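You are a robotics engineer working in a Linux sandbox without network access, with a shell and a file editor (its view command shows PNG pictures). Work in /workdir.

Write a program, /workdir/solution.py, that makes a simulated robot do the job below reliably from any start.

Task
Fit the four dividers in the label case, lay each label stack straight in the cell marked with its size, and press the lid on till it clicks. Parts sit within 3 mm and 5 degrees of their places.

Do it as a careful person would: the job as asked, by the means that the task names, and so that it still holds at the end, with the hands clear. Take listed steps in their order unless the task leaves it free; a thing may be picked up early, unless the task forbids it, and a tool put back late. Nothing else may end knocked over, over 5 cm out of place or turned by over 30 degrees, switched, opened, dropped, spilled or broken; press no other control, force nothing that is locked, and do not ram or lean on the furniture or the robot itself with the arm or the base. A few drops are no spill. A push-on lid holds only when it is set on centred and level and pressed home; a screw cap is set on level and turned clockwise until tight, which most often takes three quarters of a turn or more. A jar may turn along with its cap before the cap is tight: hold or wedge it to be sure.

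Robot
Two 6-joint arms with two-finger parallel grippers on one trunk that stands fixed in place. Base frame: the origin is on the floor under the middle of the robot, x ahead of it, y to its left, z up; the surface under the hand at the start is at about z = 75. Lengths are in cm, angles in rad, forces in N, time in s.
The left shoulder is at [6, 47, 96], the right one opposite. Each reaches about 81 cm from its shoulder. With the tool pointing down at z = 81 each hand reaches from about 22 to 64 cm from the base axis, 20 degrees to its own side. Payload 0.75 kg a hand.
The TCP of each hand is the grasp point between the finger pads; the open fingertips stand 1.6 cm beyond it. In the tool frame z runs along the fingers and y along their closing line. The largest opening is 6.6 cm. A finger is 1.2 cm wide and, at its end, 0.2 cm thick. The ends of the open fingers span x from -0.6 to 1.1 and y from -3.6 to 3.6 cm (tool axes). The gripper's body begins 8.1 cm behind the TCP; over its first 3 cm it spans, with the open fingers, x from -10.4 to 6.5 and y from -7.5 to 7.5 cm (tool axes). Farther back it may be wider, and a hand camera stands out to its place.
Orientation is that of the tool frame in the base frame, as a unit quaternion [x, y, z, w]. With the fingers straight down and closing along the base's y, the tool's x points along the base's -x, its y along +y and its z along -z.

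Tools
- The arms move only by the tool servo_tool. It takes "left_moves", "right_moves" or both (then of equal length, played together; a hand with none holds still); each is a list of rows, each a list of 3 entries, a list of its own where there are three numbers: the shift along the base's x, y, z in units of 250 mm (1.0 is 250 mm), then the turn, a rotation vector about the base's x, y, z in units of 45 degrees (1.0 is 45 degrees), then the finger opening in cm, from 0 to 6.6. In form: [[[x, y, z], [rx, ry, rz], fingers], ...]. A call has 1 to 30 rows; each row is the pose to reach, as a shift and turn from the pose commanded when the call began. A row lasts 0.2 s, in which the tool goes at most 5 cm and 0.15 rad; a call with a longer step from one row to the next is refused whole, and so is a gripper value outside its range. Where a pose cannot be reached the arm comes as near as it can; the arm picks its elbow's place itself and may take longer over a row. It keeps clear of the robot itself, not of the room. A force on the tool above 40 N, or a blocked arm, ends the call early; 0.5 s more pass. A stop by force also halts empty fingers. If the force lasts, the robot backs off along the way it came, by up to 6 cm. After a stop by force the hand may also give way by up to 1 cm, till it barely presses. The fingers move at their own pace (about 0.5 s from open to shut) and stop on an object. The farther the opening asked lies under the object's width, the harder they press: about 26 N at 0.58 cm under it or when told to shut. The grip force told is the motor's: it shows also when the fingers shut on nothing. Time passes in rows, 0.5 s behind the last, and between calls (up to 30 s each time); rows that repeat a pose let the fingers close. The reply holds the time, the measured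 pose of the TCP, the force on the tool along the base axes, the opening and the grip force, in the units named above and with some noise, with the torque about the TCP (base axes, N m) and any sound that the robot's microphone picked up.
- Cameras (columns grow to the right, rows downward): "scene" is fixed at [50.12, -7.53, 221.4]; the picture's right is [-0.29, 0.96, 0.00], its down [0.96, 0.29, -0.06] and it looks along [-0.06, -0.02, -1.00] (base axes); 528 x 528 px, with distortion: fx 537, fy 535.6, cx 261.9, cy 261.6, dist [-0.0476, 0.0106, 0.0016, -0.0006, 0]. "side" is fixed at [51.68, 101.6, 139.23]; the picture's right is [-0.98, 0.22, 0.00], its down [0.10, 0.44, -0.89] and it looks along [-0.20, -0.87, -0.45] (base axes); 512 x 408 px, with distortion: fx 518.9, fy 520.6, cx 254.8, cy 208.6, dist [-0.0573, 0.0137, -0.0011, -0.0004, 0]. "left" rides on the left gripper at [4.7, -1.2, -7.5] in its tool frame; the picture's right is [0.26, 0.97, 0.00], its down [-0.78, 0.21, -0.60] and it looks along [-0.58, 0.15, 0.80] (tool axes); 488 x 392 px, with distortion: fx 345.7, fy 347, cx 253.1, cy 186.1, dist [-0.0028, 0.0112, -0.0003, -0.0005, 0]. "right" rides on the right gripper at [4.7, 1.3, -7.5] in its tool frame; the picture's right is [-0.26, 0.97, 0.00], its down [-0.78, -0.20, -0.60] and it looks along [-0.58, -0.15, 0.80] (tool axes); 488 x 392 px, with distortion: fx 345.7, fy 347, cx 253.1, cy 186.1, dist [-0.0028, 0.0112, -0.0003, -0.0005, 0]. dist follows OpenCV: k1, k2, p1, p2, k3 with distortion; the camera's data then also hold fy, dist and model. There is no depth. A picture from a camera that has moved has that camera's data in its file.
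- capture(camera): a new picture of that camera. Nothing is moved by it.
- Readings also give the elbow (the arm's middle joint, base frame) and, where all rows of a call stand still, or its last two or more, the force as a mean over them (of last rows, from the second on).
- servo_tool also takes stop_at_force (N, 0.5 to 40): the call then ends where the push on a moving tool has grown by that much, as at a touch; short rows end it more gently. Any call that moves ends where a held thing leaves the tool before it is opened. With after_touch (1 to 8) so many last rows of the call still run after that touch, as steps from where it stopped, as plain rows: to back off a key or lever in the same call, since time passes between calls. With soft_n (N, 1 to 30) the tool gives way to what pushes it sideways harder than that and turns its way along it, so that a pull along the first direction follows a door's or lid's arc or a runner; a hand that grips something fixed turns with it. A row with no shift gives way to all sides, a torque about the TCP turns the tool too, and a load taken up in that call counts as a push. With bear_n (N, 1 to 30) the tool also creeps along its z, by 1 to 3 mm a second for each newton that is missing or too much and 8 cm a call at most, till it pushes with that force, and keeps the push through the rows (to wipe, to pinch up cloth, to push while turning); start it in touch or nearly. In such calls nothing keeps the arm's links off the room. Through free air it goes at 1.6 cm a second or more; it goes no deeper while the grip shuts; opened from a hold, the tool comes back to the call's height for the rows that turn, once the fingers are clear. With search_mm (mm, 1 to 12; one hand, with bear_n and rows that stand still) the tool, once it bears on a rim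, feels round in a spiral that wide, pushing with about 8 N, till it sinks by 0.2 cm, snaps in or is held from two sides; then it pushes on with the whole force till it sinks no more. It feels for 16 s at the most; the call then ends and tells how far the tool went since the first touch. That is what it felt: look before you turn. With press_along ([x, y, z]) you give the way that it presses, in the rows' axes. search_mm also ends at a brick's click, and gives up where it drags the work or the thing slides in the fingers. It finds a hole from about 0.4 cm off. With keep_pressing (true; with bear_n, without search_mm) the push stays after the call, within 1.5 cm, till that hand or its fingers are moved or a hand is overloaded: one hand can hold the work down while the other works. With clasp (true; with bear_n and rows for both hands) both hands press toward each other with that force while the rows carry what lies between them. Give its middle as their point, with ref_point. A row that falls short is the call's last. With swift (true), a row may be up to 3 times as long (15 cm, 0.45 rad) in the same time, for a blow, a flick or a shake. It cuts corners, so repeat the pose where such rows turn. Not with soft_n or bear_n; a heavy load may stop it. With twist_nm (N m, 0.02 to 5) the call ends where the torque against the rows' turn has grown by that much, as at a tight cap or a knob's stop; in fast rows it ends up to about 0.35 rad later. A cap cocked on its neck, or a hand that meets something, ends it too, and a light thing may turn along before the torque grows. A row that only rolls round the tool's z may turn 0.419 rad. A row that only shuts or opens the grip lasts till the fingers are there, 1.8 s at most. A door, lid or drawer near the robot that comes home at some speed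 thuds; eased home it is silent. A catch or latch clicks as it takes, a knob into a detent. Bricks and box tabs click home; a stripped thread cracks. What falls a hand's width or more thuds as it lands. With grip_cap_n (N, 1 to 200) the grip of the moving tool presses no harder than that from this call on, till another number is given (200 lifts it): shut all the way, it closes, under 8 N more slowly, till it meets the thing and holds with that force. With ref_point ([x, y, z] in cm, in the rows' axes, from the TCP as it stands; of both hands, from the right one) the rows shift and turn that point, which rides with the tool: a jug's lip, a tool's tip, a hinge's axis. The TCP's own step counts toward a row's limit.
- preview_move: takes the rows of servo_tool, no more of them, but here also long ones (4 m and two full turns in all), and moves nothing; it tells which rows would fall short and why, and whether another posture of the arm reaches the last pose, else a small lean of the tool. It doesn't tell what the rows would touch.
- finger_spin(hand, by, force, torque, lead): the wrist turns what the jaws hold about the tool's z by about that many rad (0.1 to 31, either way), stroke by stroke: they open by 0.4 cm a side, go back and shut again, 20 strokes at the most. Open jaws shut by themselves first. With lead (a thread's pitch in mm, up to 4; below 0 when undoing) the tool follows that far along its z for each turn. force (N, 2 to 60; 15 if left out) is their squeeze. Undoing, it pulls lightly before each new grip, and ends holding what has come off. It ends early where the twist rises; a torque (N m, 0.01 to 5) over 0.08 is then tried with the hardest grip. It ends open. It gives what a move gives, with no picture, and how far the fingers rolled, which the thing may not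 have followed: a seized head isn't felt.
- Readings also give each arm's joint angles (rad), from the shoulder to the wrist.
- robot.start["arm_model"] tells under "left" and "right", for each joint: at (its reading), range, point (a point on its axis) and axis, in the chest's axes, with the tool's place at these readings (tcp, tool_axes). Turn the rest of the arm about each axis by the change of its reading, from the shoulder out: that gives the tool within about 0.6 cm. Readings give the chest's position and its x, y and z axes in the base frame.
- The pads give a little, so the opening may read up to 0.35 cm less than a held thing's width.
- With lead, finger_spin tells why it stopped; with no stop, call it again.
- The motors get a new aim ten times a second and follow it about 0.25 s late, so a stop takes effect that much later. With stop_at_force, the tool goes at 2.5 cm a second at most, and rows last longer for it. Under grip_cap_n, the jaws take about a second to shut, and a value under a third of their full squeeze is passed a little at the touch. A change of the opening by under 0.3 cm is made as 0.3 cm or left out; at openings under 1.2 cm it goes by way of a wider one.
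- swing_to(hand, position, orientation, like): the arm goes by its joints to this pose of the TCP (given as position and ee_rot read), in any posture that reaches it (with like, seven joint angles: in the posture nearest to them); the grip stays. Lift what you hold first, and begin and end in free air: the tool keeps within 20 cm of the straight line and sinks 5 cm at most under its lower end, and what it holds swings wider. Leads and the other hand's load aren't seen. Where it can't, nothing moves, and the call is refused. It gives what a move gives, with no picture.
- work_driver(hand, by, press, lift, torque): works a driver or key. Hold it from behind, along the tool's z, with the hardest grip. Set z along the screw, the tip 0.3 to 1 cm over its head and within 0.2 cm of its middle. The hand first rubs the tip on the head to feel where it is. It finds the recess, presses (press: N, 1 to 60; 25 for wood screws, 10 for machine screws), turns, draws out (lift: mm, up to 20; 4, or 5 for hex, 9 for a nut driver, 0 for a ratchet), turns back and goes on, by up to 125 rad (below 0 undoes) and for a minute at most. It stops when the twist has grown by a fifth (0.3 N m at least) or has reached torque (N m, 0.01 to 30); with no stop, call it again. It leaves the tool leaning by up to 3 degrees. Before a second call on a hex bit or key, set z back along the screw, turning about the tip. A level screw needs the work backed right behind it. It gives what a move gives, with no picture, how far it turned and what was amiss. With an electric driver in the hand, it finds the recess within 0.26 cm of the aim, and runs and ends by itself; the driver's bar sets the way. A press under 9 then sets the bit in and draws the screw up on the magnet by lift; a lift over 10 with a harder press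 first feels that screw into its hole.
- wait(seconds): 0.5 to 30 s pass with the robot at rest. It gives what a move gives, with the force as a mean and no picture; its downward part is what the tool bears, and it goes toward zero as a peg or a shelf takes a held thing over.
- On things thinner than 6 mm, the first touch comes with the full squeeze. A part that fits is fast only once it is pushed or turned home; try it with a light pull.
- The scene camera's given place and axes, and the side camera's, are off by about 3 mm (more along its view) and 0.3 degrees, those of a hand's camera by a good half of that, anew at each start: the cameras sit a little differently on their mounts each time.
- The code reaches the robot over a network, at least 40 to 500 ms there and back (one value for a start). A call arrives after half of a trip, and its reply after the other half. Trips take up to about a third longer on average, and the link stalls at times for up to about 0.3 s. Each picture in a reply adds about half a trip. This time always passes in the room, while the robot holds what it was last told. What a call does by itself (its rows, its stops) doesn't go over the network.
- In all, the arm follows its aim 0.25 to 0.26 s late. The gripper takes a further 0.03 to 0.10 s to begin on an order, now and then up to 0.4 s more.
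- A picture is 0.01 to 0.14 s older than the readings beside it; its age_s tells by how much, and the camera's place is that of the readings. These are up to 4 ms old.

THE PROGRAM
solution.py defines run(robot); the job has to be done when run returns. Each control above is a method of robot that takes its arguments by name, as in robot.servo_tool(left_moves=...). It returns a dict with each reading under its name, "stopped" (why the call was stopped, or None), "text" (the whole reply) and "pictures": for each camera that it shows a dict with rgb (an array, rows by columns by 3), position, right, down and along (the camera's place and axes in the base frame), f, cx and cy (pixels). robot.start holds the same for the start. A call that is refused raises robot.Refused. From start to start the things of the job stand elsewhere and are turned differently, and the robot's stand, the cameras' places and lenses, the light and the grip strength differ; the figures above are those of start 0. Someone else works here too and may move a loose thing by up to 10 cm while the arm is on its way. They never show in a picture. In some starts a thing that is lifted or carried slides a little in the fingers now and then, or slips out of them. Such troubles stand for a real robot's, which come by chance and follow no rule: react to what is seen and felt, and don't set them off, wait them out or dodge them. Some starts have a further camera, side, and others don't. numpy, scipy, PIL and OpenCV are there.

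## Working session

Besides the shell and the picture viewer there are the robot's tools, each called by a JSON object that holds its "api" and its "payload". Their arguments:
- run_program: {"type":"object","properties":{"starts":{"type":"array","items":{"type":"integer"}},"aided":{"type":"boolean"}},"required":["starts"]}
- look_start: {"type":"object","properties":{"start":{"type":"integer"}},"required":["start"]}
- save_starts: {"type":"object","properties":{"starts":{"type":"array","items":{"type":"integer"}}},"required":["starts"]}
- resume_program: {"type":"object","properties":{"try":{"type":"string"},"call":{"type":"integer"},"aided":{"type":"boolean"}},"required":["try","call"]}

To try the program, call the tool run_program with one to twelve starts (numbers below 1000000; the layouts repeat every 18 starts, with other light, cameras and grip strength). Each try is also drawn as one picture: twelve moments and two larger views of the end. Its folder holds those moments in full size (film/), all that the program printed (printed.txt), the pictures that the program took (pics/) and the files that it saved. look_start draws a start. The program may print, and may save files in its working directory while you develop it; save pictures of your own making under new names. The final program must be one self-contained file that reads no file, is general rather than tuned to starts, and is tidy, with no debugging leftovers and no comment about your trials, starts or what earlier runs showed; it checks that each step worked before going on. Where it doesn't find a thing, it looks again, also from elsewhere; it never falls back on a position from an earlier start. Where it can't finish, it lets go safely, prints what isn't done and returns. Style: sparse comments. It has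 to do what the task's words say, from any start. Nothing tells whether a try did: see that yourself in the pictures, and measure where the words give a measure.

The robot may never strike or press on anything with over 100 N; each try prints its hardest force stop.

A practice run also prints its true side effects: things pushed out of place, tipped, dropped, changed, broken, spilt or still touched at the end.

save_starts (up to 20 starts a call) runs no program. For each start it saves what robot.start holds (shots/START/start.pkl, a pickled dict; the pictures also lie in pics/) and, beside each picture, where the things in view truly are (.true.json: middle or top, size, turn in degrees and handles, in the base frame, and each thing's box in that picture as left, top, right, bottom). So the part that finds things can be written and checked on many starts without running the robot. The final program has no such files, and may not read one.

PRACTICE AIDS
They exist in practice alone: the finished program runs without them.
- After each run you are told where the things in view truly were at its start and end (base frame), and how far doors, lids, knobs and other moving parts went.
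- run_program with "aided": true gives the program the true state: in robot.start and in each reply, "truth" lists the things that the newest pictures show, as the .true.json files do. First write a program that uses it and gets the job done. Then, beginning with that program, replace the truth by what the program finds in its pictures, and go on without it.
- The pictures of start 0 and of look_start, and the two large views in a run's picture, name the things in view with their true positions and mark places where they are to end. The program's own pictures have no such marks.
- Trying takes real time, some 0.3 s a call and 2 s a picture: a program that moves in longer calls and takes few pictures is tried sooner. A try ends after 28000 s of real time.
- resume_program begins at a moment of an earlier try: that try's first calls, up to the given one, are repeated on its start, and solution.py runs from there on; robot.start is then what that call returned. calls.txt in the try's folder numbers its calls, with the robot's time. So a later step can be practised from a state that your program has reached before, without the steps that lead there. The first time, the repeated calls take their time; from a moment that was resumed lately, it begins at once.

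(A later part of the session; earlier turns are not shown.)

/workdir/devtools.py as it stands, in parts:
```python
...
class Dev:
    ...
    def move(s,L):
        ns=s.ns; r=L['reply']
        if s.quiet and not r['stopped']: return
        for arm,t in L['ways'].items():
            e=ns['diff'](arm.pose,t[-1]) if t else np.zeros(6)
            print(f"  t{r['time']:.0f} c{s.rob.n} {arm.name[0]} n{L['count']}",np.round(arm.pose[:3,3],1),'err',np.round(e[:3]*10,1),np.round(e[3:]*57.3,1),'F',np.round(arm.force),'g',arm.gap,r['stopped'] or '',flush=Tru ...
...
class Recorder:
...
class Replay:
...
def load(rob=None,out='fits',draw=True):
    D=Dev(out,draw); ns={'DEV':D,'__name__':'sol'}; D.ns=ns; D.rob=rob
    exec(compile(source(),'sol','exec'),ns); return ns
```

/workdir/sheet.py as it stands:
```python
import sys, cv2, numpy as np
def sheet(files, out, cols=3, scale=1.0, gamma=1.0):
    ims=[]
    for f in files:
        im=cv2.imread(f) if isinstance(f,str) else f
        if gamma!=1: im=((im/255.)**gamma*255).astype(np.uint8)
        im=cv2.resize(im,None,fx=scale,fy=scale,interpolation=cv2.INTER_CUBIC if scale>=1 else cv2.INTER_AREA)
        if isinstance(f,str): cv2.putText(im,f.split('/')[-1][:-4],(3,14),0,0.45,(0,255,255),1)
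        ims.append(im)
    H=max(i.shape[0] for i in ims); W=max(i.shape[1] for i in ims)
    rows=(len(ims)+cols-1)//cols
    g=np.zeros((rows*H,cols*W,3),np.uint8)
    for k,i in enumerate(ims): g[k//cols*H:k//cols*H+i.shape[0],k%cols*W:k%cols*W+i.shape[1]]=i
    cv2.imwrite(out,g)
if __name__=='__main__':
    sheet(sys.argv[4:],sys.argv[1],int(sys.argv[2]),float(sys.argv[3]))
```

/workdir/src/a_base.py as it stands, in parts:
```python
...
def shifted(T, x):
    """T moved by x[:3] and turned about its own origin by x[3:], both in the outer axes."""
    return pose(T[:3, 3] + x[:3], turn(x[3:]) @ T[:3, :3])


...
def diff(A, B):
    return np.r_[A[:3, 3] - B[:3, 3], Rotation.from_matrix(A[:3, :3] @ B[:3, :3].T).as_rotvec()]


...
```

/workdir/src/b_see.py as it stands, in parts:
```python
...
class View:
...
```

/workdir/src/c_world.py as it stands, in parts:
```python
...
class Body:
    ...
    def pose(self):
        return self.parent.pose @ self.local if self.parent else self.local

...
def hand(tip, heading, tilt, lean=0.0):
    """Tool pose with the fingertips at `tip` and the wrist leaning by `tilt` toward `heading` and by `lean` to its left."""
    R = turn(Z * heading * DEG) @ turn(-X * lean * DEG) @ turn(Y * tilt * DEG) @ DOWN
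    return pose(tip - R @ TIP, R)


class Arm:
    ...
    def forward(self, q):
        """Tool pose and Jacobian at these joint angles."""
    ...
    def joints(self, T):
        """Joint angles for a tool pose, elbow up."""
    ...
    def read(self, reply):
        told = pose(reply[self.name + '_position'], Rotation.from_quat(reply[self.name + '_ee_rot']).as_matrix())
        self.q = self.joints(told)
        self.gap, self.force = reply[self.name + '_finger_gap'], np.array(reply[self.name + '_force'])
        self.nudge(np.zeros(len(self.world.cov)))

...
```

{"api": "run_program", "payload": {"starts": [3,4,11,15], "aided": true}}

```text
start 3: the program ran to its end; ended at 49 s after 40 calls; force stops 0; side effects: none; picture: runs/006_start3/film.png
truly, at the start (base frame, cm): label case middle [43.6, -15.9, 76.5], turned -96.0 degrees; long divider middle [43.8, -32.1, 76.4], turned 0.0 degrees; short divider middle [43.8, -35.6, 76.4], turned 0.0 degrees; long divider middle [43.8, -39.1, 76.4], turned 0.0 degrees; short divider middle [43.8, -42.6, 76.4], turned 0.0 degrees; label stack middle [42.9, 1.3, 76.5], turned -83.0 degrees; label stack middle [36.0, 17.3, 76.5], turned -90.0 degrees; label stack middle [48.6, 10.0, 76.5], turned -89.0 degrees; label stack middle [36.8, 1.2, 76.5], turned -94.0 degrees; label stack middle [48.2, 18.1, 76.5], turned -80.0 degrees; label stack middle [49.0, 1.7, 76.5], turned -91.0 degrees; label stack middle [42.1, 17.6, 76.5], turned -81.0 degrees; label stack middle [36.4, 9.1, 76.5], turned -82.0 degrees; label stack middle [42.5, 9.6, 76.5], turned -87.0 degrees; case lid middle [43.8, -56.2, 77.0], turned -90.0 degrees; label stack tray middle [42.5, 9.5, 75.6], turned -87.0 degrees
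truly, at the end (base frame, cm): label case middle [43.6, -15.9, 76.5], turned -96.0 degrees; long divider middle [43.8, -32.1, 76.4], turned 0.0 degrees; short divider middle [43.8, -35.6, 76.4], turned 0.0 degrees; long divider middle [43.8, -39.1, 76.4], turned 0.0 degrees; short divider middle [43.8, -42.6, 76.4], turned 0.0 degrees; label stack middle [42.9, 1.3, 76.5], turned -83.0 degrees; label stack middle [36.0, 17.3, 76.5], turned -90.0 degrees; label stack middle [48.6, 10.0, 76.5], turned -89.0 degrees; label stack middle [36.8, 1.2, 76.5], turned -94.0 degrees; label stack middle [48.2, 18.1, 76.5], turned -80.0 degrees; label stack middle [49.0, 1.7, 76.5], turned -91.0 degrees; label stack middle [42.1, 17.6, 76.5], turned -81.0 degrees; label stack middle [36.4, 9.1, 76.5], turned -82.0 degrees; label stack middle [42.5, 9.6, 76.5], turned -87.0 degrees; case lid middle [43.8, -56.2, 77.0], turned -90.0 degrees; divider tray middle [43.8, -47.9, 75.6], turned -90.0 degrees
.] g 6.6 
  fit16 r lid n45 share 0.80 rms 0.39 sur 1 
left [ 0.41 -0.48  0.58 -0.09  0.3   1.93] [ 4.74 -1.16 -7.31]
right [-0.76 -0.19  0.08  0.7   2.92 -5.75] [ 4.76  1.06 -7.43]
case [ 42.91 -16.09  75.02] -6.65
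lid [ 42.65 -56.53  75.39] -0.17
long divider [ 43.05 -32.26  75.4 ] -0.21
short divider [ 42.93 -35.8   75.4 ] -0.26
long divider [ 43.09 -39.27  75.4 ] -0.27
short divider [ 42.95 -42.76  75.38] -0.34
L [48.    9.74 75.39] 1.68
M [35.47 17.06 75.4 ] -0.46
S [42.28  1.07 75.4 ] 5.89
XXXL [48.36  1.44 75.4 ] -1.91
XXL [47.59 17.38 75.4 ] 3.46
XL [36.27  0.98 75.41] -3.76
6XL [41.93  9.35 75.41] 3.17
5XL [35.84  8.87 75.39] 7.34
4XL [41.55 17.38 75.4 ] 9.32
settle (0, 0, 0)
  t35 c23 r n2 [ 43.1 -56.6  84.8] err [ 1.3  0.7 -1.4] [ 0.2 -0.3 -0. ] F [ 5. -2. -2.] g 6.6 
  t36 c24 r n1 [ 42.9 -56.7  84.9] err [-1.4 -0.7 -0. ] [-0.2  0.5  0. ] F [ 2. -1. -4.] g 6.6 
  t37 c25 r n1 [ 43.1 -56.7  84.9] err [ 0.7 -0.9  0. ] [-0.1 -0.1 -0.1] F [ 5. -2. -2.] g 6.6 
settle (0, 0, -2)
  t38 c26 r n2 [ 43.1 -56.7  83.3] err [ 1.2 -0.5  3.2] [-0.2 -0.4 -0.2] F [-0.  0.  2.] g 6.6 
  t39 c27 r n1 [ 43.  -56.6  82.8] err [-0.4  0.5 -1.9] [0.2 0.  0.3] F [-0.  0.  2.] g 6.6 
  t40 c28 r n1 [ 42.9 -56.6  82.8] err [-0.8  0.4 -1.6] [0.2 0.  0.1] F [ 4. -1. -3.] g 6.6 
settle (0.2, 0, -2)
  t40 c29 r n1 [ 43.1 -56.7  83.1] err [-0.9 -0.6  1.7] [0.3 0.3 0.2] F [-3.  1. -1.] g 6.6 
  t41 c30 r n1 [ 43.2 -56.7  82.8] err [-0.  -1.1 -1.2] [-0.4 -0.2 -0.3] F [ 2. -0.  1.] g 6.6 
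  t42 c31 r n1 [ 43.2 -56.5  83. ] err [0.2 1.1 0.1] [ 0.3 -0.1 -0. ] F [-3.  2.  0.] g 6.6 
settle (0.2, 0.2, -2)
  t43 c32 r n1 [ 43.3 -56.5  82.9] err [ 1.  -0.3 -0.1] [-0.1 -0.1  0. ] F [ 3. -2. -2.] g 6.6 
  t43 c33 r n1 [ 43.1 -56.4  82.9] err [-1.   0.1 -0.6] [-0.2  0.3  0. ] F [ 4. -2. -3.] g 6.6 
  t44 c34 r n1 [ 43.1 -56.4  82.9] err [-0.8  0.8  0.1] [0.1 0.2 0. ] F [ 0. -0. -3.] g 6.6 
settle (0.2, 0.2, -1.8)
  t45 c35 r n1 [ 43.3 -56.4  83.2] err [1.  0.2 0.2] [ 0.1 -0.   0.1] F [-0.  1. -3.] g 6.6 
  t46 c36 r n1 [ 43.2 -56.4  83.1] err [ 0.5  0.1 -0.5] [ 0.1 -0.1 -0. ] F [ 6. -1. -2.] g 6.6 
  t47 c37 r n1 [ 43.1 -56.4  83.2] err [-1.1  0.4  0.7] [ 0.1 -0.1 -0.2] F [ 4. -2. -2.] g 6.6 
settle (0, 0, -3)
  t47 c38 r n1 [ 43.2 -56.6  82.3] err [1.7 0.2 3.3] [-0.4 -0.4 -0.1] F [ 0. -0.  1.] g 6.6 
  t48 c39 r n1 [ 42.9 -56.8  81.8] err [-0.5 -1.6 -1.1] [ 0.  -0.1  0.1] F [ 1. -1.  1.] g 6.6 
  t49 c40 r n1 [ 42.8 -56.7  81.9] err [-1.5 -0.2 -0.5] [0.2 0.2 0.2] F [ 1. -1. -1.] g 6.6

start 4: the program ran to its end; ended at 56 s after 40 calls; force stops 0; side effects: none; picture: runs/006_start4/film.png
truly, at the start (base frame, cm): label case middle [52.3, -11.8, 76.5], turned -94.0 degrees; long divider middle [50.7, -26.8, 76.4], turned -1.0 degrees; short divider middle [50.7, -30.3, 76.4], turned -1.0 degrees; long divider middle [50.6, -33.8, 76.4], turned -1.0 degrees; short divider middle [50.6, -37.3, 76.4], turned -1.0 degrees; label stack middle [48.9, 5.8, 76.5], turned -82.0 degrees; label stack middle [41.9, 21.7, 76.5], turned -90.0 degrees; label stack middle [54.6, 14.5, 76.5], turned -88.0 degrees; label stack middle [42.8, 5.6, 76.5], turned -93.0 degrees; label stack middle [54.1, 22.6, 76.5], turned -80.0 degrees; label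 stack middle [55.0, 6.2, 76.5], turned -90.0 degrees; label stack middle [48.0, 22.1, 76.5], turned -80.0 degrees; label stack middle [42.4, 13.5, 76.5], turned -82.0 degrees; label stack middle [48.5, 14.0, 76.5], turned -87.0 degrees; case lid middle [50.4, -50.9, 77.0], turned -91.0 degrees; label stack tray middle [48.5, 14.0, 75.6], turned -87.0 degrees
truly, at the end (base frame, cm): label case middle [52.3, -11.8, 76.5], turned -94.0 degrees; long divider middle [50.7, -26.8, 76.4], turned -1.0 degrees; short divider middle [50.7, -30.3, 76.4], turned -1.0 degrees; long divider middle [50.6, -33.8, 76.4], turned -1.0 degrees; short divider middle [50.6, -37.3, 76.4], turned -1.0 degrees; label stack middle [48.9, 5.8, 76.5], turned -82.0 degrees; label stack middle [41.9, 21.7, 76.5], turned -90.0 degrees; label stack middle [54.6, 14.5, 76.5], turned -88.0 degrees; label stack middle [42.8, 5.6, 76.5], turned -93.0 degrees; label stack middle [54.1, 22.6, 76.5], turned -80.0 degrees; label stack middle [55.0, 6.2, 76.5], turned -90.0 degrees; label stack middle [48.0, 22.1, 76.5], turned -80.0 degrees; label stack middle [42.4, 13.5, 76.5], turned -82.0 degrees; label stack middle [48.5, 14.0, 76.5], turned -87.0 degrees; case lid middle [50.4, -50.9, 77.0], turned -91.0 degrees; divider tray middle [50.5, -42.6, 75.6], turned -91.0 degrees
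n45 share 0.69 rms 0.24 sur 1 
left [ 2.05  0.35 -0.59 -3.44 -1.74  0.36] [ 4.73 -1.28 -7.48]
right [-1.29 -0.06 -0.3   1.64  1.75 -0.08] [ 4.86  1.41 -7.65]
case [ 52.35 -12.36  75.  ] -4.79
lid [ 49.93 -51.43  75.4 ] -1.79
long divider [ 50.64 -27.18  75.41] -1.76
short divider [ 50.54 -30.71  75.41] -1.86
long divider [ 50.45 -34.2   75.4 ] -1.87
short divider [ 50.34 -37.7   75.39] -1.94
L [55.   13.95 75.39] 0.96
M [42.64 21.38 75.4 ] -2.19
S [54.72 22.01 75.4 ] 9.47
XXXL [55.16  5.72 75.4 ] -3.75
XXL [54.71 22.01 75.4 ] 9.53
XL [43.55  5.22 75.39] -4.72
6XL [48.97 13.6  75.41] 2.59
5XL [42.86 13.17 75.4 ] 6.84
4XL [48.65 21.64 75.41] 8.78
settle (0, 0, 0)
  t40 c23 r n2 [ 50.6 -51.4  84.6] err [ 0.6 -0.7 -3.8] [0.1 0.4 0.1] F [ 5. -1. -2.] g 6.61 
  t41 c24 r n1 [ 50.6 -51.5  85. ] err [ 1.  -1.3  0.6] [-0.2 -0.  -0.1] F [ 6. -2. -3.] g 6.61 
  t42 c25 r n1 [ 50.6 -51.4  85. ] err [ 1.1 -0.4  0.6] [-0.3 -0.1 -0.1] F [ 5. -1. -3.] g 6.61 
settle (0, 0, -2)
  t43 c26 r n2 [ 50.5 -51.4  83.3] err [-0.3 -0.   3.4] [ 0.2 -0.5 -0. ] F [2. 1. 2.] g 6.61 
  t44 c27 r n1 [ 50.4 -51.4  82.8] err [-1.3 -0.  -0.9] [-0.1  0.1 -0.2] F [-4.  2.  0.] g 6.61 
  t45 c28 r n1 [ 50.5 -51.3  83. ] err [0.2 1.2 0.4] [-0.1  0.2  0.2] F [-3. -0.  1.] g 6.61 
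settle (0.2, 0, -2)
  t46 c29 r n1 [ 50.7 -51.3  82.9] err [ 0.3  0.6 -0.2] [ 0.  -0.1 -0.1] F [-5.  0.  1.] g 6.61 
  t46 c30 r n1 [ 50.7 -51.4  82.9] err [ 0.2 -0.2 -0. ] [-0.  -0.1  0.2] F [-4.  2.  0.] g 6.61 
  t47 c31 r n1 [ 50.7 -51.4  82.9] err [-0.3 -0.3 -0.1] [-0.1  0.3  0. ] F [-4.  2.  1.] g 6.61 
settle (0.2, 0.2, -2)
  t48 c32 r n1 [ 50.8 -51.2  82.9] err [ 0.9 -0.6 -0.5] [ 0.1 -0.1 -0. ] F [ 5. -1. -1.] g 6.61 
  t49 c33 r n1 [ 50.7 -51.2  82.7] err [-0.3  0.2 -2.7] [-0.2  0.2 -0.2] F [ 5. -2. -3.] g 6.61 
  t50 c34 r n1 [ 50.6 -51.1  82.8] err [-1.4  0.9 -1.5] [ 0.4  0.4 -0. ] F [-0.  1. -3.] g 6.61 
settle (0.2, 0.2, -1.8)
  t51 c35 r n1 [ 50.7 -51.2  83.1] err [-0.1  0.3 -0.9] [0.2 0.  0.1] F [-0.  0. -3.] g 6.61 
  t52 c36 r n1 [ 50.7 -51.3  83.2] err [ 0.2 -1.3  0.7] [-0.2  0.3  0. ] F [-1. -0. -4.] g 6.61 
  t53 c37 r n1 [ 50.8 -51.2  83.2] err [ 0.7 -0.2  0.6] [-0.1 -0.7 -0.1] F [ 5. -1. -3.] g 6.61 
settle (0, 0, -3)
  t54 c38 r n1 [ 50.7 -51.1  82.5] err [1.6 2.4 5.8] [ 0.1 -0.2 -0.1] F [0. 0. 2.] g 6.61 
  t55 c39 r n1 [ 50.4 -51.5  81.9] err [-0.7 -1.3 -0.9] [-0.2 -0.2  0. ] F [ 1. -1.  3.] g 6.61 
  t56 c40 r n1 [ 50.4 -51.4  81.7] err [-0.6 -0.6 -2.2] [-0.1  0.2  0.1] F [-6.  0.  1.] g 6.61

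start 11: the program ran to its end; ended at 54 s after 40 calls; force stops 0; side effects: none; picture: runs/006_start11/film.png
truly, at the start (base frame, cm): label case middle [50.0, -11.8, 76.5], turned -96.0 degrees; long divider middle [49.4, -28.3, 76.4], turned 1.0 degrees; short divider middle [49.5, -31.8, 76.4], turned 1.0 degrees; long divider middle [49.6, -35.3, 76.4], turned 1.0 degrees; short divider middle [49.6, -38.8, 76.4], turned 1.0 degrees; label stack middle [49.5, 5.7, 76.5], turned -89.0 degrees; label stack middle [44.4, 22.4, 76.5], turned -97.0 degrees; label stack middle [56.1, 13.7, 76.5], turned -95.0 degrees; label stack middle [43.4, 6.2, 76.5], turned -100.0 degrees; label stack middle [56.6, 21.8, 76.5], turned -87.0 degrees; label stack middle [55.5, 5.4, 76.5], turned -97.0 degrees; label stack middle [50.5, 22.0, 76.5], turned -87.0 degrees; label stack middle [43.9, 14.1, 76.5], turned -89.0 degrees; label stack middle [50.0, 13.9, 76.5], turned -94.0 degrees; case lid middle [49.9, -52.4, 77.0], turned -89.0 degrees; label stack tray middle [50.0, 13.9, 75.6], turned -94.0 degrees
truly, at the end (base frame, cm): label case middle [50.0, -11.8, 76.5], turned -96.0 degrees; long divider middle [49.4, -28.3, 76.4], turned 1.0 degrees; short divider middle [49.5, -31.8, 76.4], turned 1.0 degrees; long divider middle [49.6, -35.3, 76.4], turned 1.0 degrees; short divider middle [49.6, -38.8, 76.4], turned 1.0 degrees; label stack middle [49.5, 5.7, 76.5], turned -89.0 degrees; label stack middle [44.4, 22.4, 76.5], turned -97.0 degrees; label stack middle [56.1, 13.7, 76.5], turned -95.0 degrees; label stack middle [43.4, 6.2, 76.5], turned -100.0 degrees; label stack middle [56.6, 21.8, 76.5], turned -87.0 degrees;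 label stack middle [55.5, 5.4, 76.5], turned -97.0 degrees; label stack middle [50.5, 22.0, 76.5], turned -87.0 degrees; label stack middle [43.9, 14.1, 76.5], turned -89.0 degrees; label stack middle [50.0, 13.9, 76.5], turned -94.0 degrees; case lid middle [49.9, -52.4, 77.0], turned -89.0 degrees; divider tray middle [49.7, -44.1, 75.6], turned -89.0 degrees
70 sur 1 FAIL
  fit18 r lid n45 share 0.60 rms 0.40 sur 1 
left [ 0.63 -0.4   0.71 -0.85 -1.72 -0.17] [ 4.67 -0.99 -7.33]
right [-1.7  -0.23 -0.12  3.71  1.42 -3.45] [ 4.67  1.34 -7.47]
case [ 50.02 -12.04  74.99] -5.92
lid [ 49.45 -52.31  75.39] 0.48
long divider [ 49.15 -28.43  75.41] 1.07
short divider [ 49.25 -31.99  75.4 ] 1.04
long divider [ 49.33 -35.46  75.4 ] 1.18
short divider [ 49.39 -38.97  75.39] 1.1
L [55.97 13.48 75.38] -4.51
M [45.05 21.56 75.39] -14.18
S [49.42  5.52 75.4 ] -0.08
XXXL [55.75  4.98 75.4 ] -6.26
XXL [56.88 20.75 75.4 ] 5.02
XL [43.4   6.08 75.41] -10.18
6XL [49.95 13.71 75.41] -3.24
5XL [43.89 13.9  75.4 ] 1.02
4XL [50.44 21.7  75.41] 3.45
settle (0, 0, 0)
  t39 c23 r n2 [ 50.4 -53.2  84.5] err [ 1.  -1.  -4.4] [ 0.1  0.4 -0.1] F [ 5. -2. -2.] g 6.6 
  t40 c24 r n1 [ 50.3 -53.3  85. ] err [ 0.1 -1.4  0.7] [-0.2 -0.2 -0.1] F [ 6. -2. -1.] g 6.6 
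  t41 c25 r n1 [ 50.1 -53.   85.1] err [-1.   1.3  1.4] [ 0.3  0.1 -0.1] F [-4.  0. -0.] g 6.6 
settle (0, 0, -2)
  t42 c26 r n2 [ 50.3 -53.2  83.2] err [ 1.  -0.4  2.9] [ 0.  -0.1 -0. ] F [ 1. -1.  2.] g 6.6 
  t43 c27 r n1 [ 50.4 -53.2  83. ] err [ 1.1 -0.5  0.6] [-0.1 -0.2 -0.1] F [1. 0. 2.] g 6.6 
  t44 c28 r n1 [ 50.  -53.   82.6] err [-2.8  1.1 -3.5] [-0.1  0.3  0. ] F [ 3. -1. -1.] g 6.6 
settle (0.2, 0, -2)
  t45 c29 r n1 [ 50.5 -53.1  83.2] err [0.2 0.5 2.2] [ 0.   0.1 -0. ] F [-6.  1. -0.] g 6.6 
  t45 c30 r n1 [ 50.6 -53.1  83. ] err [1.6 0.2 0.8] [-0.2 -0.5  0.2] F [ 1. -0.  1.] g 6.6 
  t46 c31 r n1 [ 50.4 -53.1  82.8] err [-0.5  0.1 -1.5] [0.1 0.1 0.1] F [0. 0. 1.] g 6.6 
settle (0.2, 0.2, -2)
  t47 c32 r n1 [ 50.3 -53.1  82.8] err [-1.4 -1.4 -1.6] [ 0.1  0.6 -0.5] F [ 2. -0. -2.] g 6.6 
  t48 c33 r n1 [ 50.4 -52.8  82.8] err [-0.4  1.5 -1.6] [0.1 0.3 0.3] F [ 4. -2. -2.] g 6.6 
  t49 c34 r n1 [ 50.6 -52.8  82.9] err [ 1.4  0.9 -0.3] [-0.1 -0.3  0.5] F [ 6. -2. -2.] g 6.6 
settle (0.2, 0.2, -1.8)
  t50 c35 r n1 [ 50.3 -52.9  83.2] err [-1.  -0.1  0.2] [ 0.3  0.3 -0.2] F [ 4. -1. -3.] g 6.6 
  t51 c36 r n1 [ 50.5 -53.1  83.2] err [ 0.3 -1.7  0.6] [-0.1 -0.3  0.1] F [ 5. -1. -3.] g 6.6 
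  t52 c37 r n1 [ 50.4 -52.9  83.2] err [-0.4  0.6  0.7] [-0.2  0.2  0. ] F [-2.  0.  0.] g 6.6 
settle (0, 0, -3)
  t52 c38 r n1 [ 50.5 -53.1  82.3] err [2.4 0.1 3.8] [-0.1 -0.7  0.2] F [1. 1. 1.] g 6.6 
  t53 c39 r n1 [ 50.2 -53.1  81.8] err [-0.4  0.5 -1.1] [ 0.2  0.  -0.1] F [0. 1. 2.] g 6.6 
  t54 c40 r n1 [ 50.2 -53.1  82. ] err [-0.7 -0.   0.2] [ 0.1  0.5 -0.1] F [-3.  0. -1.] g 6.6

start 15: the program ran to its end; ended at 53 s after 40 calls; force stops 0; side effects: none; picture: runs/006_start15/film.png
truly, at the start (base frame, cm): label case middle [32.2, -1.0, 76.5], turned -91.0 degrees; long divider middle [35.4, -16.1, 76.4], turned 2.0 degrees; short divider middle [35.5, -19.6, 76.4], turned 2.0 degrees; long divider middle [35.6, -23.1, 76.4], turned 2.0 degrees; short divider middle [35.7, -26.6, 76.4], turned 2.0 degrees; label stack middle [33.7, 15.6, 76.5], turned -81.0 degrees; label stack middle [26.3, 31.4, 76.5], turned -88.0 degrees; label stack middle [39.1, 24.5, 76.5], turned -87.0 degrees; label stack middle [27.6, 15.3, 76.5], turned -92.0 degrees; label stack middle [38.5, 32.6, 76.5], turned -78.0 degrees; label stack middle [39.8, 16.2, 76.5], turned -89.0 degrees; label stack middle [32.4, 31.9, 76.5], turned -79.0 degrees; label stack middle [27.0, 23.2, 76.5], turned -81.0 degrees; label stack middle [33.1, 23.9, 76.5], turned -85.0 degrees; case lid middle [36.0, -40.2, 77.0], turned -88.0 degrees; pink rag middle [52.0, 0.7, 75.2], its own corners [[48.3, 5.8, 75.0], [47.9, -4.4, 75.1], [51.8, -6.4, 75.4], [58.6, 5.8, 75.4]], 75% lying open
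truly, at the end (base frame, cm): label case middle [32.2, -1.0, 76.5], turned -91.0 degrees; long divider middle [35.4, -16.1, 76.4], turned 2.0 degrees; short divider middle [35.5, -19.6, 76.4], turned 2.0 degrees; long divider middle [35.6, -23.1, 76.4], turned 2.0 degrees; short divider middle [35.7, -26.6, 76.4], turned 2.0 degrees; label stack middle [33.7, 15.6, 76.5], turned -81.0 degrees; label stack middle [26.3, 31.4, 76.5], turned -88.0 degrees; label stack middle [39.1, 24.5, 76.5], turned -87.0 degrees; label stack middle [27.6, 15.3, 76.5], turned -92.0 degrees; label stack middle [38.5, 32.6, 76.5], turned -78.0 degrees; label stack middle [39.8, 16.2, 76.5], turned -89.0 degrees; label stack middle [32.4, 31.9, 76.5], turned -79.0 degrees; label stack middle [27.0, 23.2, 76.5], turned -81.0 degrees; label stack middle [33.1, 23.9, 76.5], turned -85.0 degrees; case lid middle [36.0, -40.2, 77.0], turned -88.0 degrees; pink rag middle [52.0, 0.7, 75.2], its own corners [[48.3, 5.8, 75.0], [47.9, -4.4, 75.1], [51.8, -6.4, 75.4], [58.6, 5.8, 75.4]], 75% lying open

left [-1.98 -1.02  0.71  4.44 -1.37 -2.64] [ 4.67 -1.18 -7.41]
right [-2.25  0.82 -2.12  3.8   3.01 -2.28] [ 4.6   1.33 -7.52]
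case [33.   -0.83 75.01] -0.67
lid [67.06  8.16 75.4 ] 12.02
long divider [ 35.89 -15.89  75.4 ] 1.64
short divider [ 35.99 -19.47  75.4 ] 2.07
long divider [ 35.96 -22.98  75.4 ] 1.78
short divider [ 36.16 -26.52  75.4 ] 1.79
L [39.88 24.88 75.37] 3.74
M [27.55 23.35 75.39] 9.38
S [34.12 15.14 75.4 ] 6.81
XXXL [40.69 15.94 75.4 ] 0.59
XXL [40.26 33.02 75.4 ] -9.39
XL [26.97 15.04 75.4 ] 5.17
6XL [33.64 24.14 75.42] 5.99
5XL [27.56 23.35 75.39] 9.77
4XL [33.64 24.14 75.42] 6.04
settle (0, 0, 0)
  t38 c23 r n2 [53.3 -2.7 83.7] err [-124.5  -96.2  -12.1] [ 0.2 -0.3  0.1] F [-4. -5.  3.] g 6.6 
  t38 c24 r n1 [53.3 -3.  82.7] err [-124.8  -98.7  -22.7] [-0.5  0.3 -0.4] F [2. 3. 1.] g 6.6 
  t39 c25 r n1 [53.4 -2.8 84.2] err [-123.   -97.1   -7.8] [ 0.6 -0.4  0.2] F [-4. -3.  2.] g 6.6 
settle (0, 0, -2)
  t41 c26 r n2 [53.5 -2.9 82.2] err [-122.3  -98.1   -7.2] [ 0.1 -0.1 -0.2] F [-2. -2. -0.] g 6.6 
  t42 c27 r n1 [53.7 -2.9 82.2] err [-120.9  -97.3   -7.9] [ 0.4 -0.4 -0.3] F [3. 2. 0.] g 6.6 
  t42 c28 r n1 [53.6 -2.7 83. ] err [-121.8  -95.5    0.2] [ 0.5 -0.8  0.1] F [-6. -6.  3.] g 6.6 
settle (0.2, 0, -2)
  t43 c29 r n1 [53.2 -2.9 80.7] err [-127.3  -98.2  -22.7] [-0.3  0.7 -0.4] F [2. 2. 1.] g 6.6 
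  t44 c30 r n1 [53.3 -2.9 81.1] err [-127.   -98.   -18.6] [-0.2  0.6 -0.3] F [-6. -5.  2.] g 6.6 
  t45 c31 r n1 [53.6 -2.9 82.2] err [-123.8  -97.2   -7.4] [ 0.4 -0.3 -0.1] F [-7. -5.  2.] g 6.6 
settle (0.2, 0.2, -2)
  t46 c32 r n1 [53.6 -2.9 81.9] err [-123.9  -99.3  -10.5] [ 0.3 -0.1 -0.3] F [-8. -7.  2.] g 6.6 
  t47 c33 r n1 [53.5 -2.8 82. ] err [-124.5  -98.7   -9.7] [ 0.3 -0.2 -0.2] F [-8. -6.  2.] g 6.6 
  t48 c34 r n1 [53.2 -2.9 80.7] err [-127.2 -100.   -22.7] [-0.7  0.4 -0.5] F [-4. -4. -0.] g 6.6 
settle (0.2, 0.2, -1.8)
  t48 c35 r n1 [53.2 -2.7 81.4] err [-127.4  -98.   -17.1] [-0.   0.4 -0.2] F [-4. -4. -1.] g 6.6 
  t49 c36 r n1 [53.7 -2.9 82.5] err [-122.5  -99.4   -6.9] [ 0.5 -0.4 -0.2] F [2. 1. 0.] g 6.6 
  t50 c37 r n1 [53.4 -2.7 82.6] err [-125.7  -97.3   -5.2] [ 0.1 -0.5  0.2] F [-6. -6.  4.] g 6.6 
settle (0, 0, -3)
  t51 c38 r n1 [53.4 -2.6 83.1] err [-123.2  -94.5   11.3] [ 0.3 -0.9  0.2] F [-6. -6.  2.] g 6.6 
  t52 c39 r n2 [53.  -3.  79.1] err [-127.9  -98.3  -28.2] [-0.9  1.  -0.4] F [ 6.  5. -1.] g 6.6 
  t53 c40 r n2 [53.3 -2.8 80.4] err [-124.3  -97.   -15.8] [-0.2  0.2 -0.3] F [ 5.  5. -0.] g 6.6
```

```bash
cd /workdir && grep -h "fit" runs/006_start11/printed.txt | tr -s ' ' | tr '\n' ';' && python sheet.py viz/a.png 3 0.95 runs/006_start15/pics/002_scene.png runs/006_start4/pics/002_scene.png runs/006_start11/pics/002_scene.png start0/pics/000_side.png runs/006_start15/pics/000_side.png; python sheet.py viz/b.png 3 0.55 runs/006_start11/fits/0{04,09,10,11,12,13,14,15,18}.jpg
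```

```text
 fit1 r finge n58 share 0.69 rms 0.20 sur 0 ; fit2 r case n605 share 0.96 rms 0.23 sur 4 ; fit3 l finge n58 share 0.40 rms 0.40 sur 2 FAIL; fit4 l L+8 n481 share 0.71 rms 0.44 sur 7 ; fit5 r finge n58 share 0.78 rms 0.24 sur 0 ; fit6 r case n499 share 1.00 rms 0.22 sur 1 ; fit7 l finge n58 share 0.76 rms 0.21 sur 4 ; fit8 l L+8 n466 share 0.69 rms 0.52 sur 13 ; fit9 l case n578 share 0.94 rms 0.42 sur 8 ; fit10 r long +3 n428 share 0.75 rms 0.31 sur 2 ; fit11 l case n666 share 0.90 rms 0.37 sur 4 ; fit12 r long +3 n338 share 0.79 rms 0.38 sur 2 ; fit13 r lid n22 share 0.93 rms 0.44 sur 1 ; fit14 r lid n51 share 0.66 rms 0.49 sur 0 ; fit15 r lid n112 share 0.31 rms 0.46 sur 27 FAIL; fit16 r lid n105 share 0.59 rms 0.52 sur 3 ; fit17 r lid n45 share 0.39 rms 0.70 sur 1 FAIL; fit18 r lid n45 share 0.60 rms 0.40 sur 1 ;
```

View /workdir/viz/a.png

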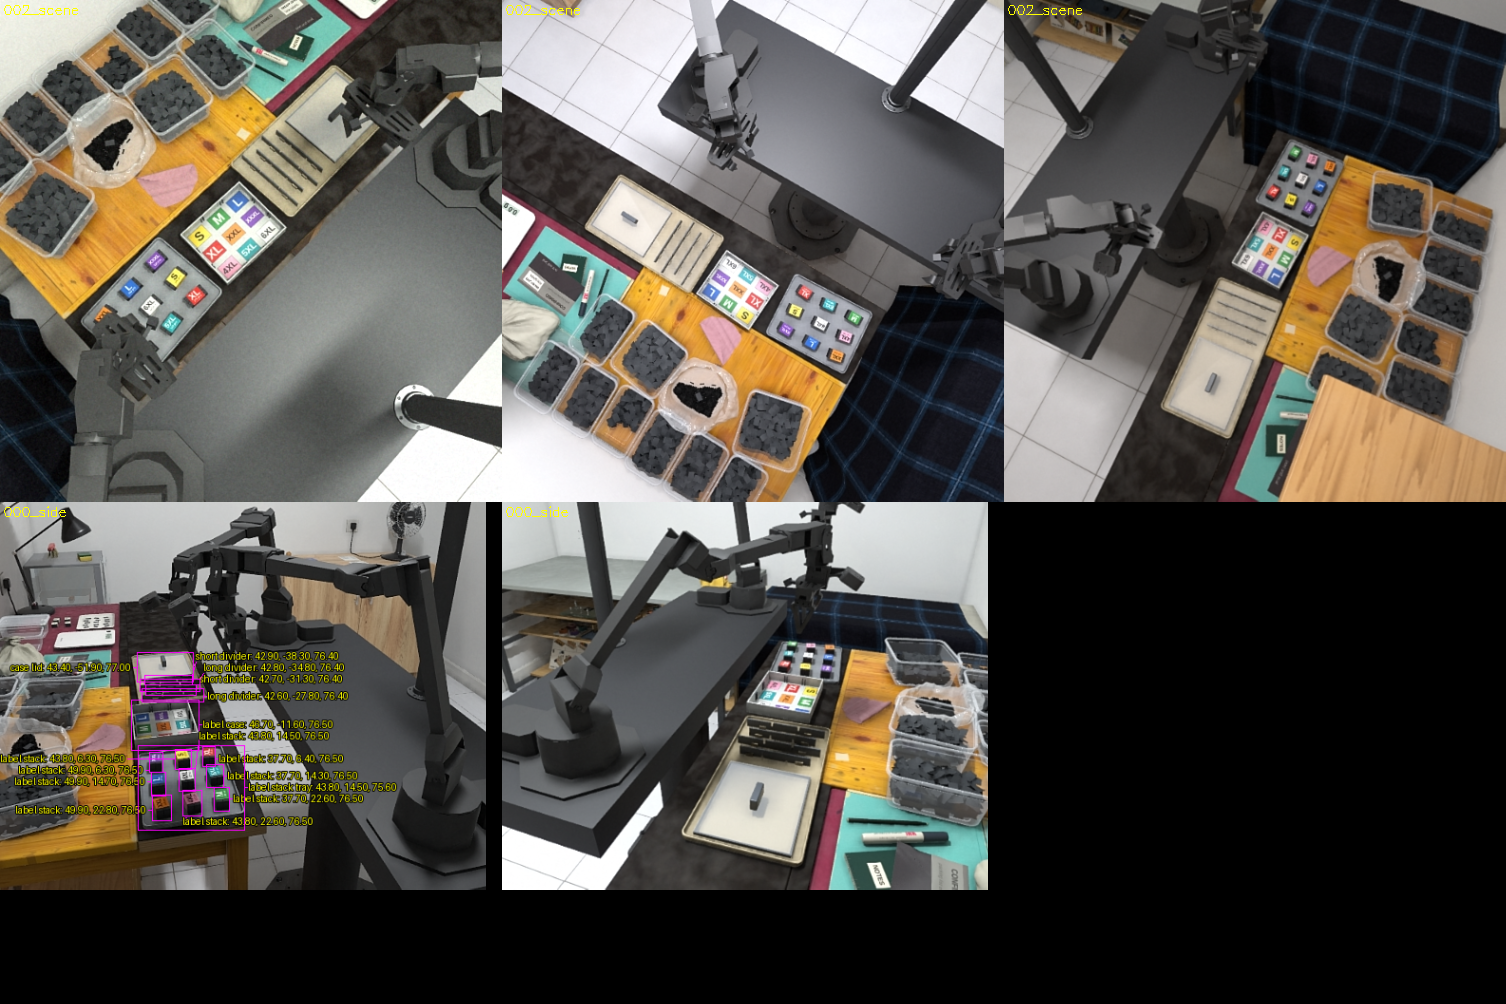

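View /workdir/viz/b.png

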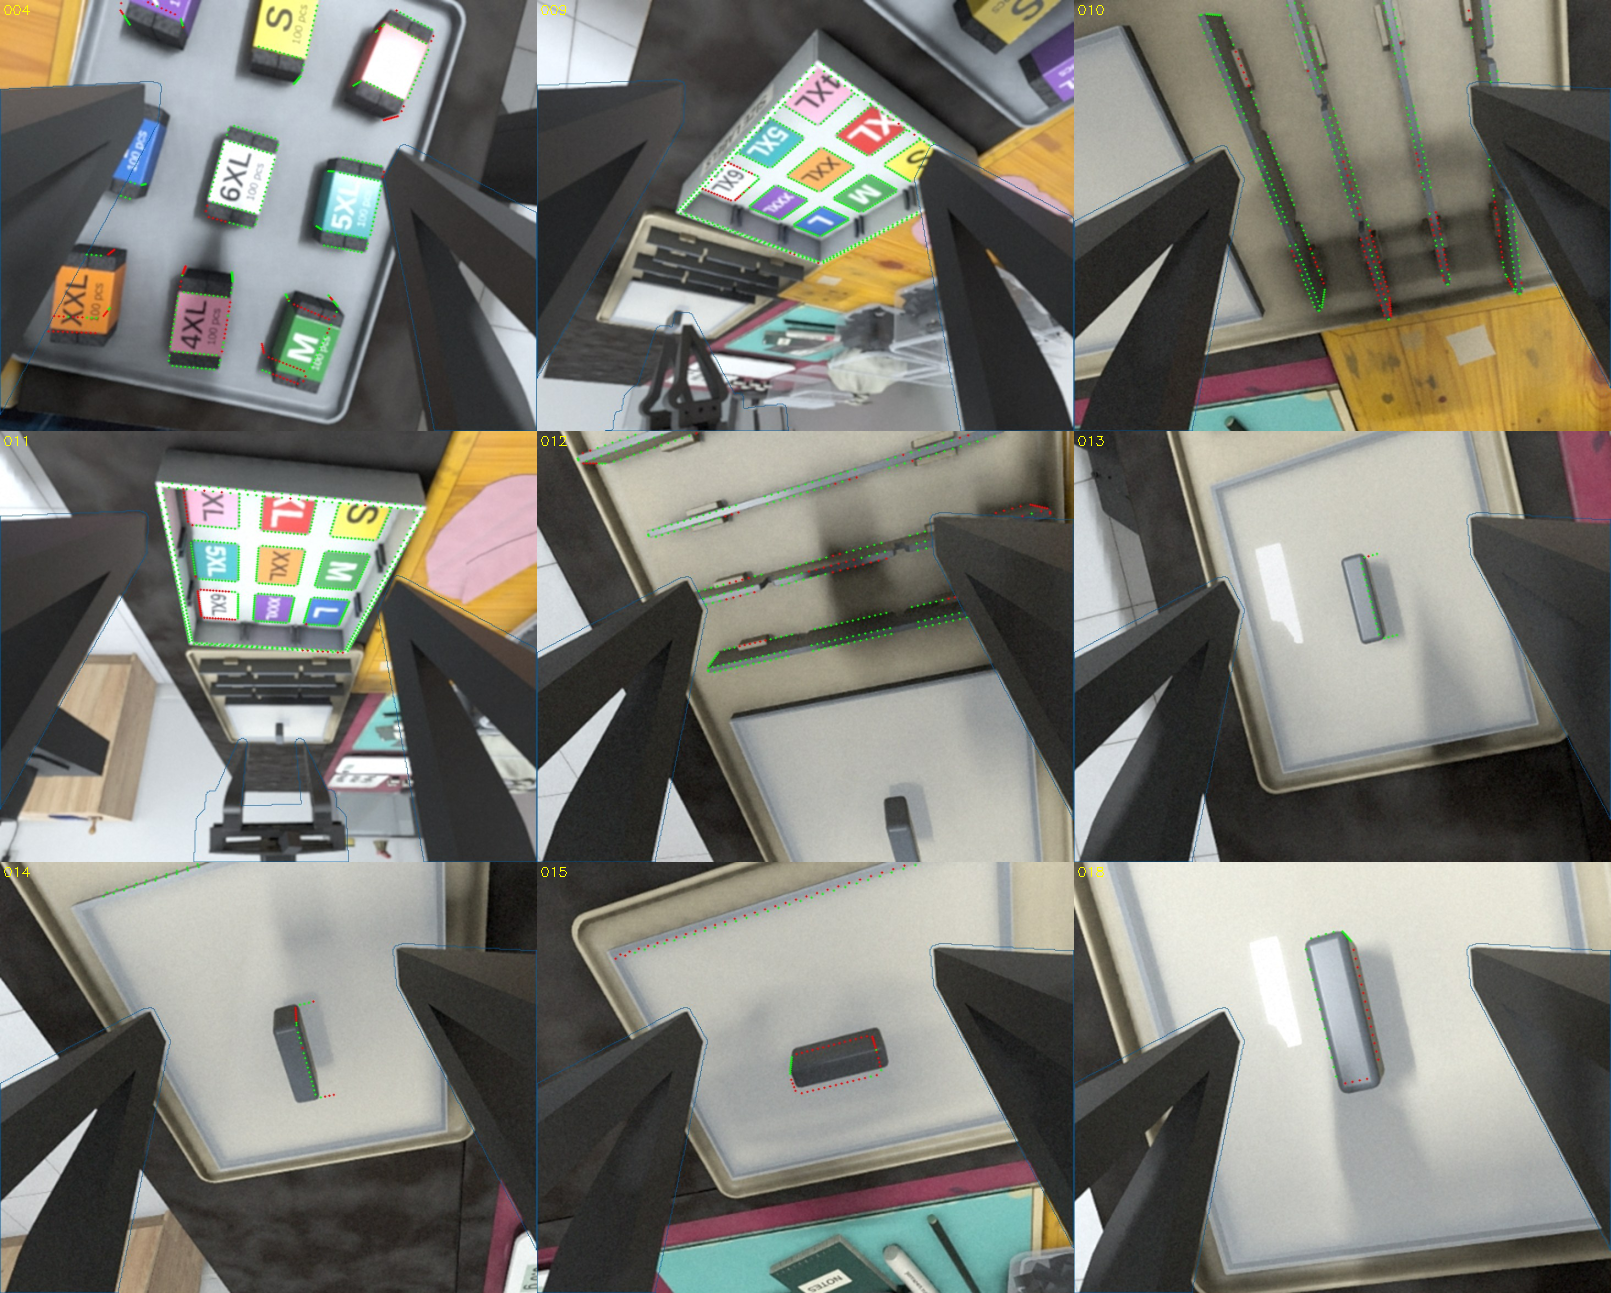

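```bash
cd /workdir && export OMP_NUM_THREADS=1; cat > t10.py <<'EOF'
import pickle,devtools,cv2,numpy as np
from sheet import sheet
globals().update(devtools.load(None,'viz/fits'))
# plane sweep over the plaid furniture between scene and side pictures
for st in (15,11,4,3,0):
    s=pickle.load(open(f'shots/{st}/start.pkl','rb')); a,b=View(s['pictures']['scene']),View(s['pictures']['side'])
    print(st,np.round(b.told[:3,3]))
sheet([f'shots/{st}/pics/000_side.png' for st in (1,2,3,4,5,6,7,8)],'viz/a.png',4,.75,.6)
rob=devtools.Replay('runs/006_start11'); j=Job(rob); R=j.right
T=R.forward(R.q)[0]; qs=[];cs=[]
for n,kw,r in rob.t[1:]:
    if n!='servo_tool' or 'right_moves' not in kw: continue
    p,w,g=kw['right_moves'][-1]; T=shifted(T,np.r_[np.array(p)*25,np.array(w)*np.pi/4]); R.read(r); qs.append(R.q); cs.append(R.joints(T))
qs=np.array(qs)*1e3; cs=np.array(cs)*1e3
np.set_printoptions(precision=1)
for k in range(len(qs)-17,len(qs)): print(cs[k]-cs[k-1],qs[k]-qs[k-1],cs[k]-qs[k])
EOF
python t10.py
```

```text
15 [ 51. -92. 127.]
11 [  39. -141.  138.]
4 [  46. -111.  109.]
3 [ 92.  51. 110.]
0 [ 52. 102. 139.]
[  1.4 -14.9   9.2   1.6  -1.5  -1.4] [ -0.1 -18.3  11.3  -2.2  -5.6  -0.3] [  0.1  -5.9 -14.6   8.    9.8  -5.6]
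[  1.6  23.2 -14.6   7.3  13.1  -0.2] [ 1.9 -1.5  2.3  6.8  7.1  0.9] [ -0.1  18.8 -31.4   8.5  15.9  -6.7]
[ -0.7  39.1  24.1   3.9 -58.3 -23.9] [ -0.9  36.7   5.2   3.8 -42.9 -18.5] [  0.2  21.2 -12.5   8.6   0.5 -12. ]
[ 1.1  3.3  5.4  0.2 -6.7 -2.4] [ 0.5  3.4  2.6  0.2 -7.7 -1.5] [  0.8  21.1  -9.7   8.6   1.5 -13. ]
[ 0.2 -0.2  2.8 -0.1  5.3 -0.9] [ 1.8  0.6 15.6 -0.9 -7.9 -2.4] [ -0.8  20.3 -22.4   9.3  14.8 -11.5]
[ -1.    5.6 -36.3   0.4  17.3   8.6] [  0.5   1.6 -25.2  -0.4  18.8   7.8] [ -2.4  24.2 -33.5  10.1  13.3 -10.8]
[ -2.7   2.9  15.8   0.6 -15.1  -7.6] [  1.1   0.4   3.4   0.4 -13.8  -7.2] [ -6.1  26.7 -21.   10.3  12.  -11.2]
[-3.4  2.8 -5.7  0.2 16.6  7.9] [-2.5  5.9  0.   1.8  7.   0.9] [ -7.   23.5 -26.8   8.7  21.6  -4.2]
[  8.6 -24.6   7.1  -2.5 -10.2   5.4] [ 0.7 -0.6  1.6 -1.4  2.6 13. ] [  0.9  -0.5 -21.3   7.6   8.9 -11.8]
[  4.   -4.    0.3   2.7  -5.2 -11.3] [ 7.4  0.8 -2.2 -1.  -0.6 -6.3] [ -2.5  -5.2 -18.8  11.3   4.3 -16.8]
[-7.2 -4.8  2.6  1.7 -3.9 -0.8] [-0.1 -3.5  0.5  1.2 -7.8 -7. ] [ -9.6  -6.5 -16.8  11.9   8.2 -10.6]
[-3.2 -5.   0.8 -1.6 17.5 12.4] [-5.7 -4.5  0.4  2.5 15.3  9.9] [ -7.1  -7.1 -16.4   7.9  10.4  -8.1]
[  6.3  -0.4   0.4  -7.6 -15.7  -5.9] [-0.4 -2.6  1.  -3.9 -9.3 -6.6] [ -0.4  -5.  -17.    4.2   4.1  -7.4]
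[ 2.9 21.6 -4.4  4.1 11.7  8.7] [ 5.6 -0.  -0.5 -3.6  4.7 10.9] [ -3.1  16.7 -20.8  11.9  11.1  -9.6]
[-12.   20.   18.4  12.7 -39.3 -28.4] [ -7.   13.4  11.4  11.6 -32.5 -29.2] [ -8.   23.3 -13.8  13.    4.3  -8.8]
[-1.1  7.   2.6 -8.  10.3  9.3] [-1.3  8.6  5.   1.3 -0.2  3.3] [ -7.9  21.7 -16.2   3.6  14.8  -2.7]
[  0.6 -15.7 -15.7  -3.1   2.5   1.8] [-0.1  0.6 -6.6 -5.5 11.2  8. ] [ -7.2   5.5 -25.2   6.    6.1  -9. ]
```

View /workdir/viz/a.png

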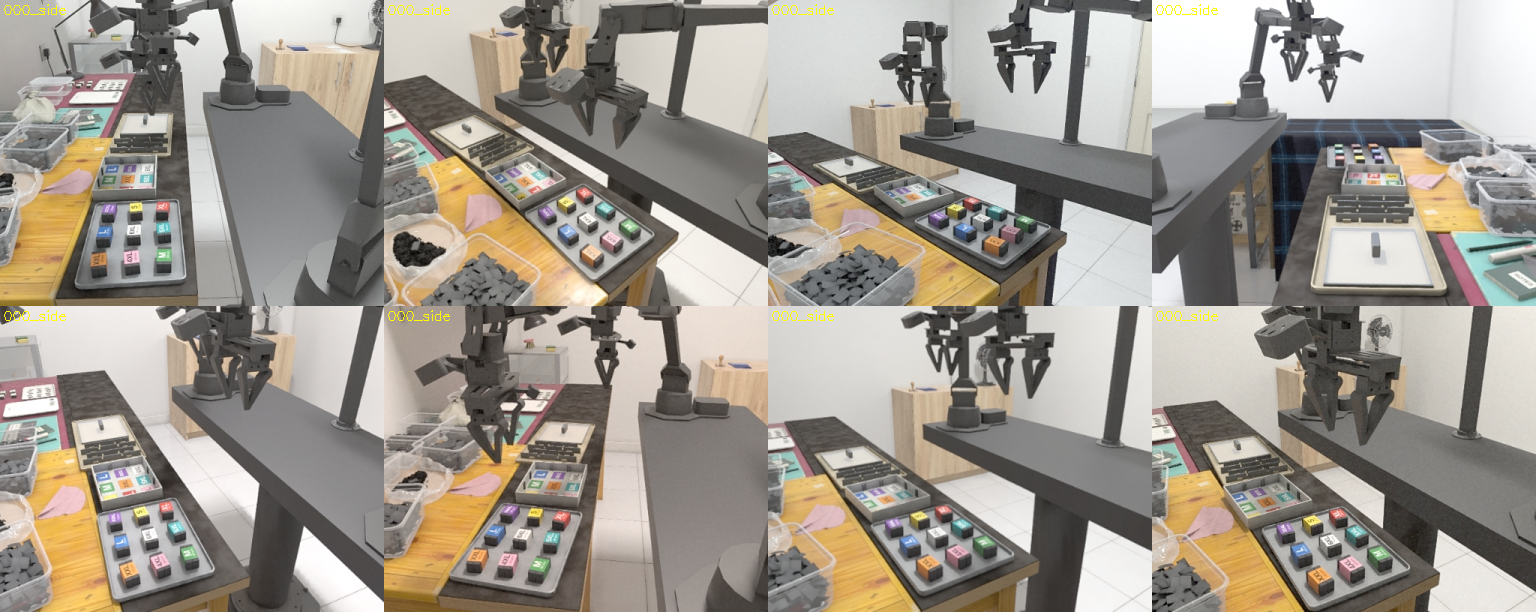

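```bash
cd /workdir && cat > solution.py <<'EOF'
import sys; sys.path.insert(0,'/workdir')
import devtools, contextlib, traceback
def run(robot):
    rob=devtools.Recorder(robot); ns=devtools.load(rob); e={}
    with open('log.txt','w') as f, contextlib.redirect_stdout(f):
        try:
            exec(open('/workdir/exp.py').read(),e); e['main'](ns,rob)
        except Exception: traceback.print_exc(file=f)
EOF
cat > exp.py <<'EOF'
def main(ns,robot):
    globals().update(ns); import pickle
    j=Job(robot); L,R=j.arms; rng=np.random.default_rng(1); out=[]
    for x,y in ((13,22),(13,18),(10,22),(15,14)):
        T=hand((x,-y,98),-90,0); d=diff(T,R.aim)
        print(x,y,robot.preview_move(right_moves=[[list(d[:3]/25),list(d[3:]/(np.pi/4)),6.6]])['text'][:300])
    base={L:hand((42,22,84),90,25),R:hand((46,-14,84),-90,25)}
    j.move({a:[base[a]] for a in j.arms})
    D=Arm.DEAD_BAND.copy()
    def go(tag,off,**kw):
        j.move({a:[pose(off)@base[a]] for a in j.arms},**kw)
        for a in j.arms: out.append((tag,a.name,diff(a.pose,pose(off)@base[a])))
    for tag,k,pause in (('hold0',1,0),('hold3',1,3),('soft0',.6,0),('soft3',.6,3)):
        Arm.DEAD_BAND=D*k
        for i in range(4):
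            off=rng.normal(size=3)*.25
            for n in range(3): go((tag,n),off,pause=pause,pace=2)
    for tag,k,pace in (('down',1,.4),('down0',0,.4)):
        Arm.DEAD_BAND=D*k
        for i in range(4):
            off=rng.normal(size=3)*.15
            go((tag,'up'),Z*3); go((tag,0),off+Z*1.5,pace=pace); go((tag,1),off+Z*.7,pace=pace); go((tag,2),off,pace=pace)
    pickle.dump(out,open('out.pkl','wb'))
EOF
```

```text
(no output)
```

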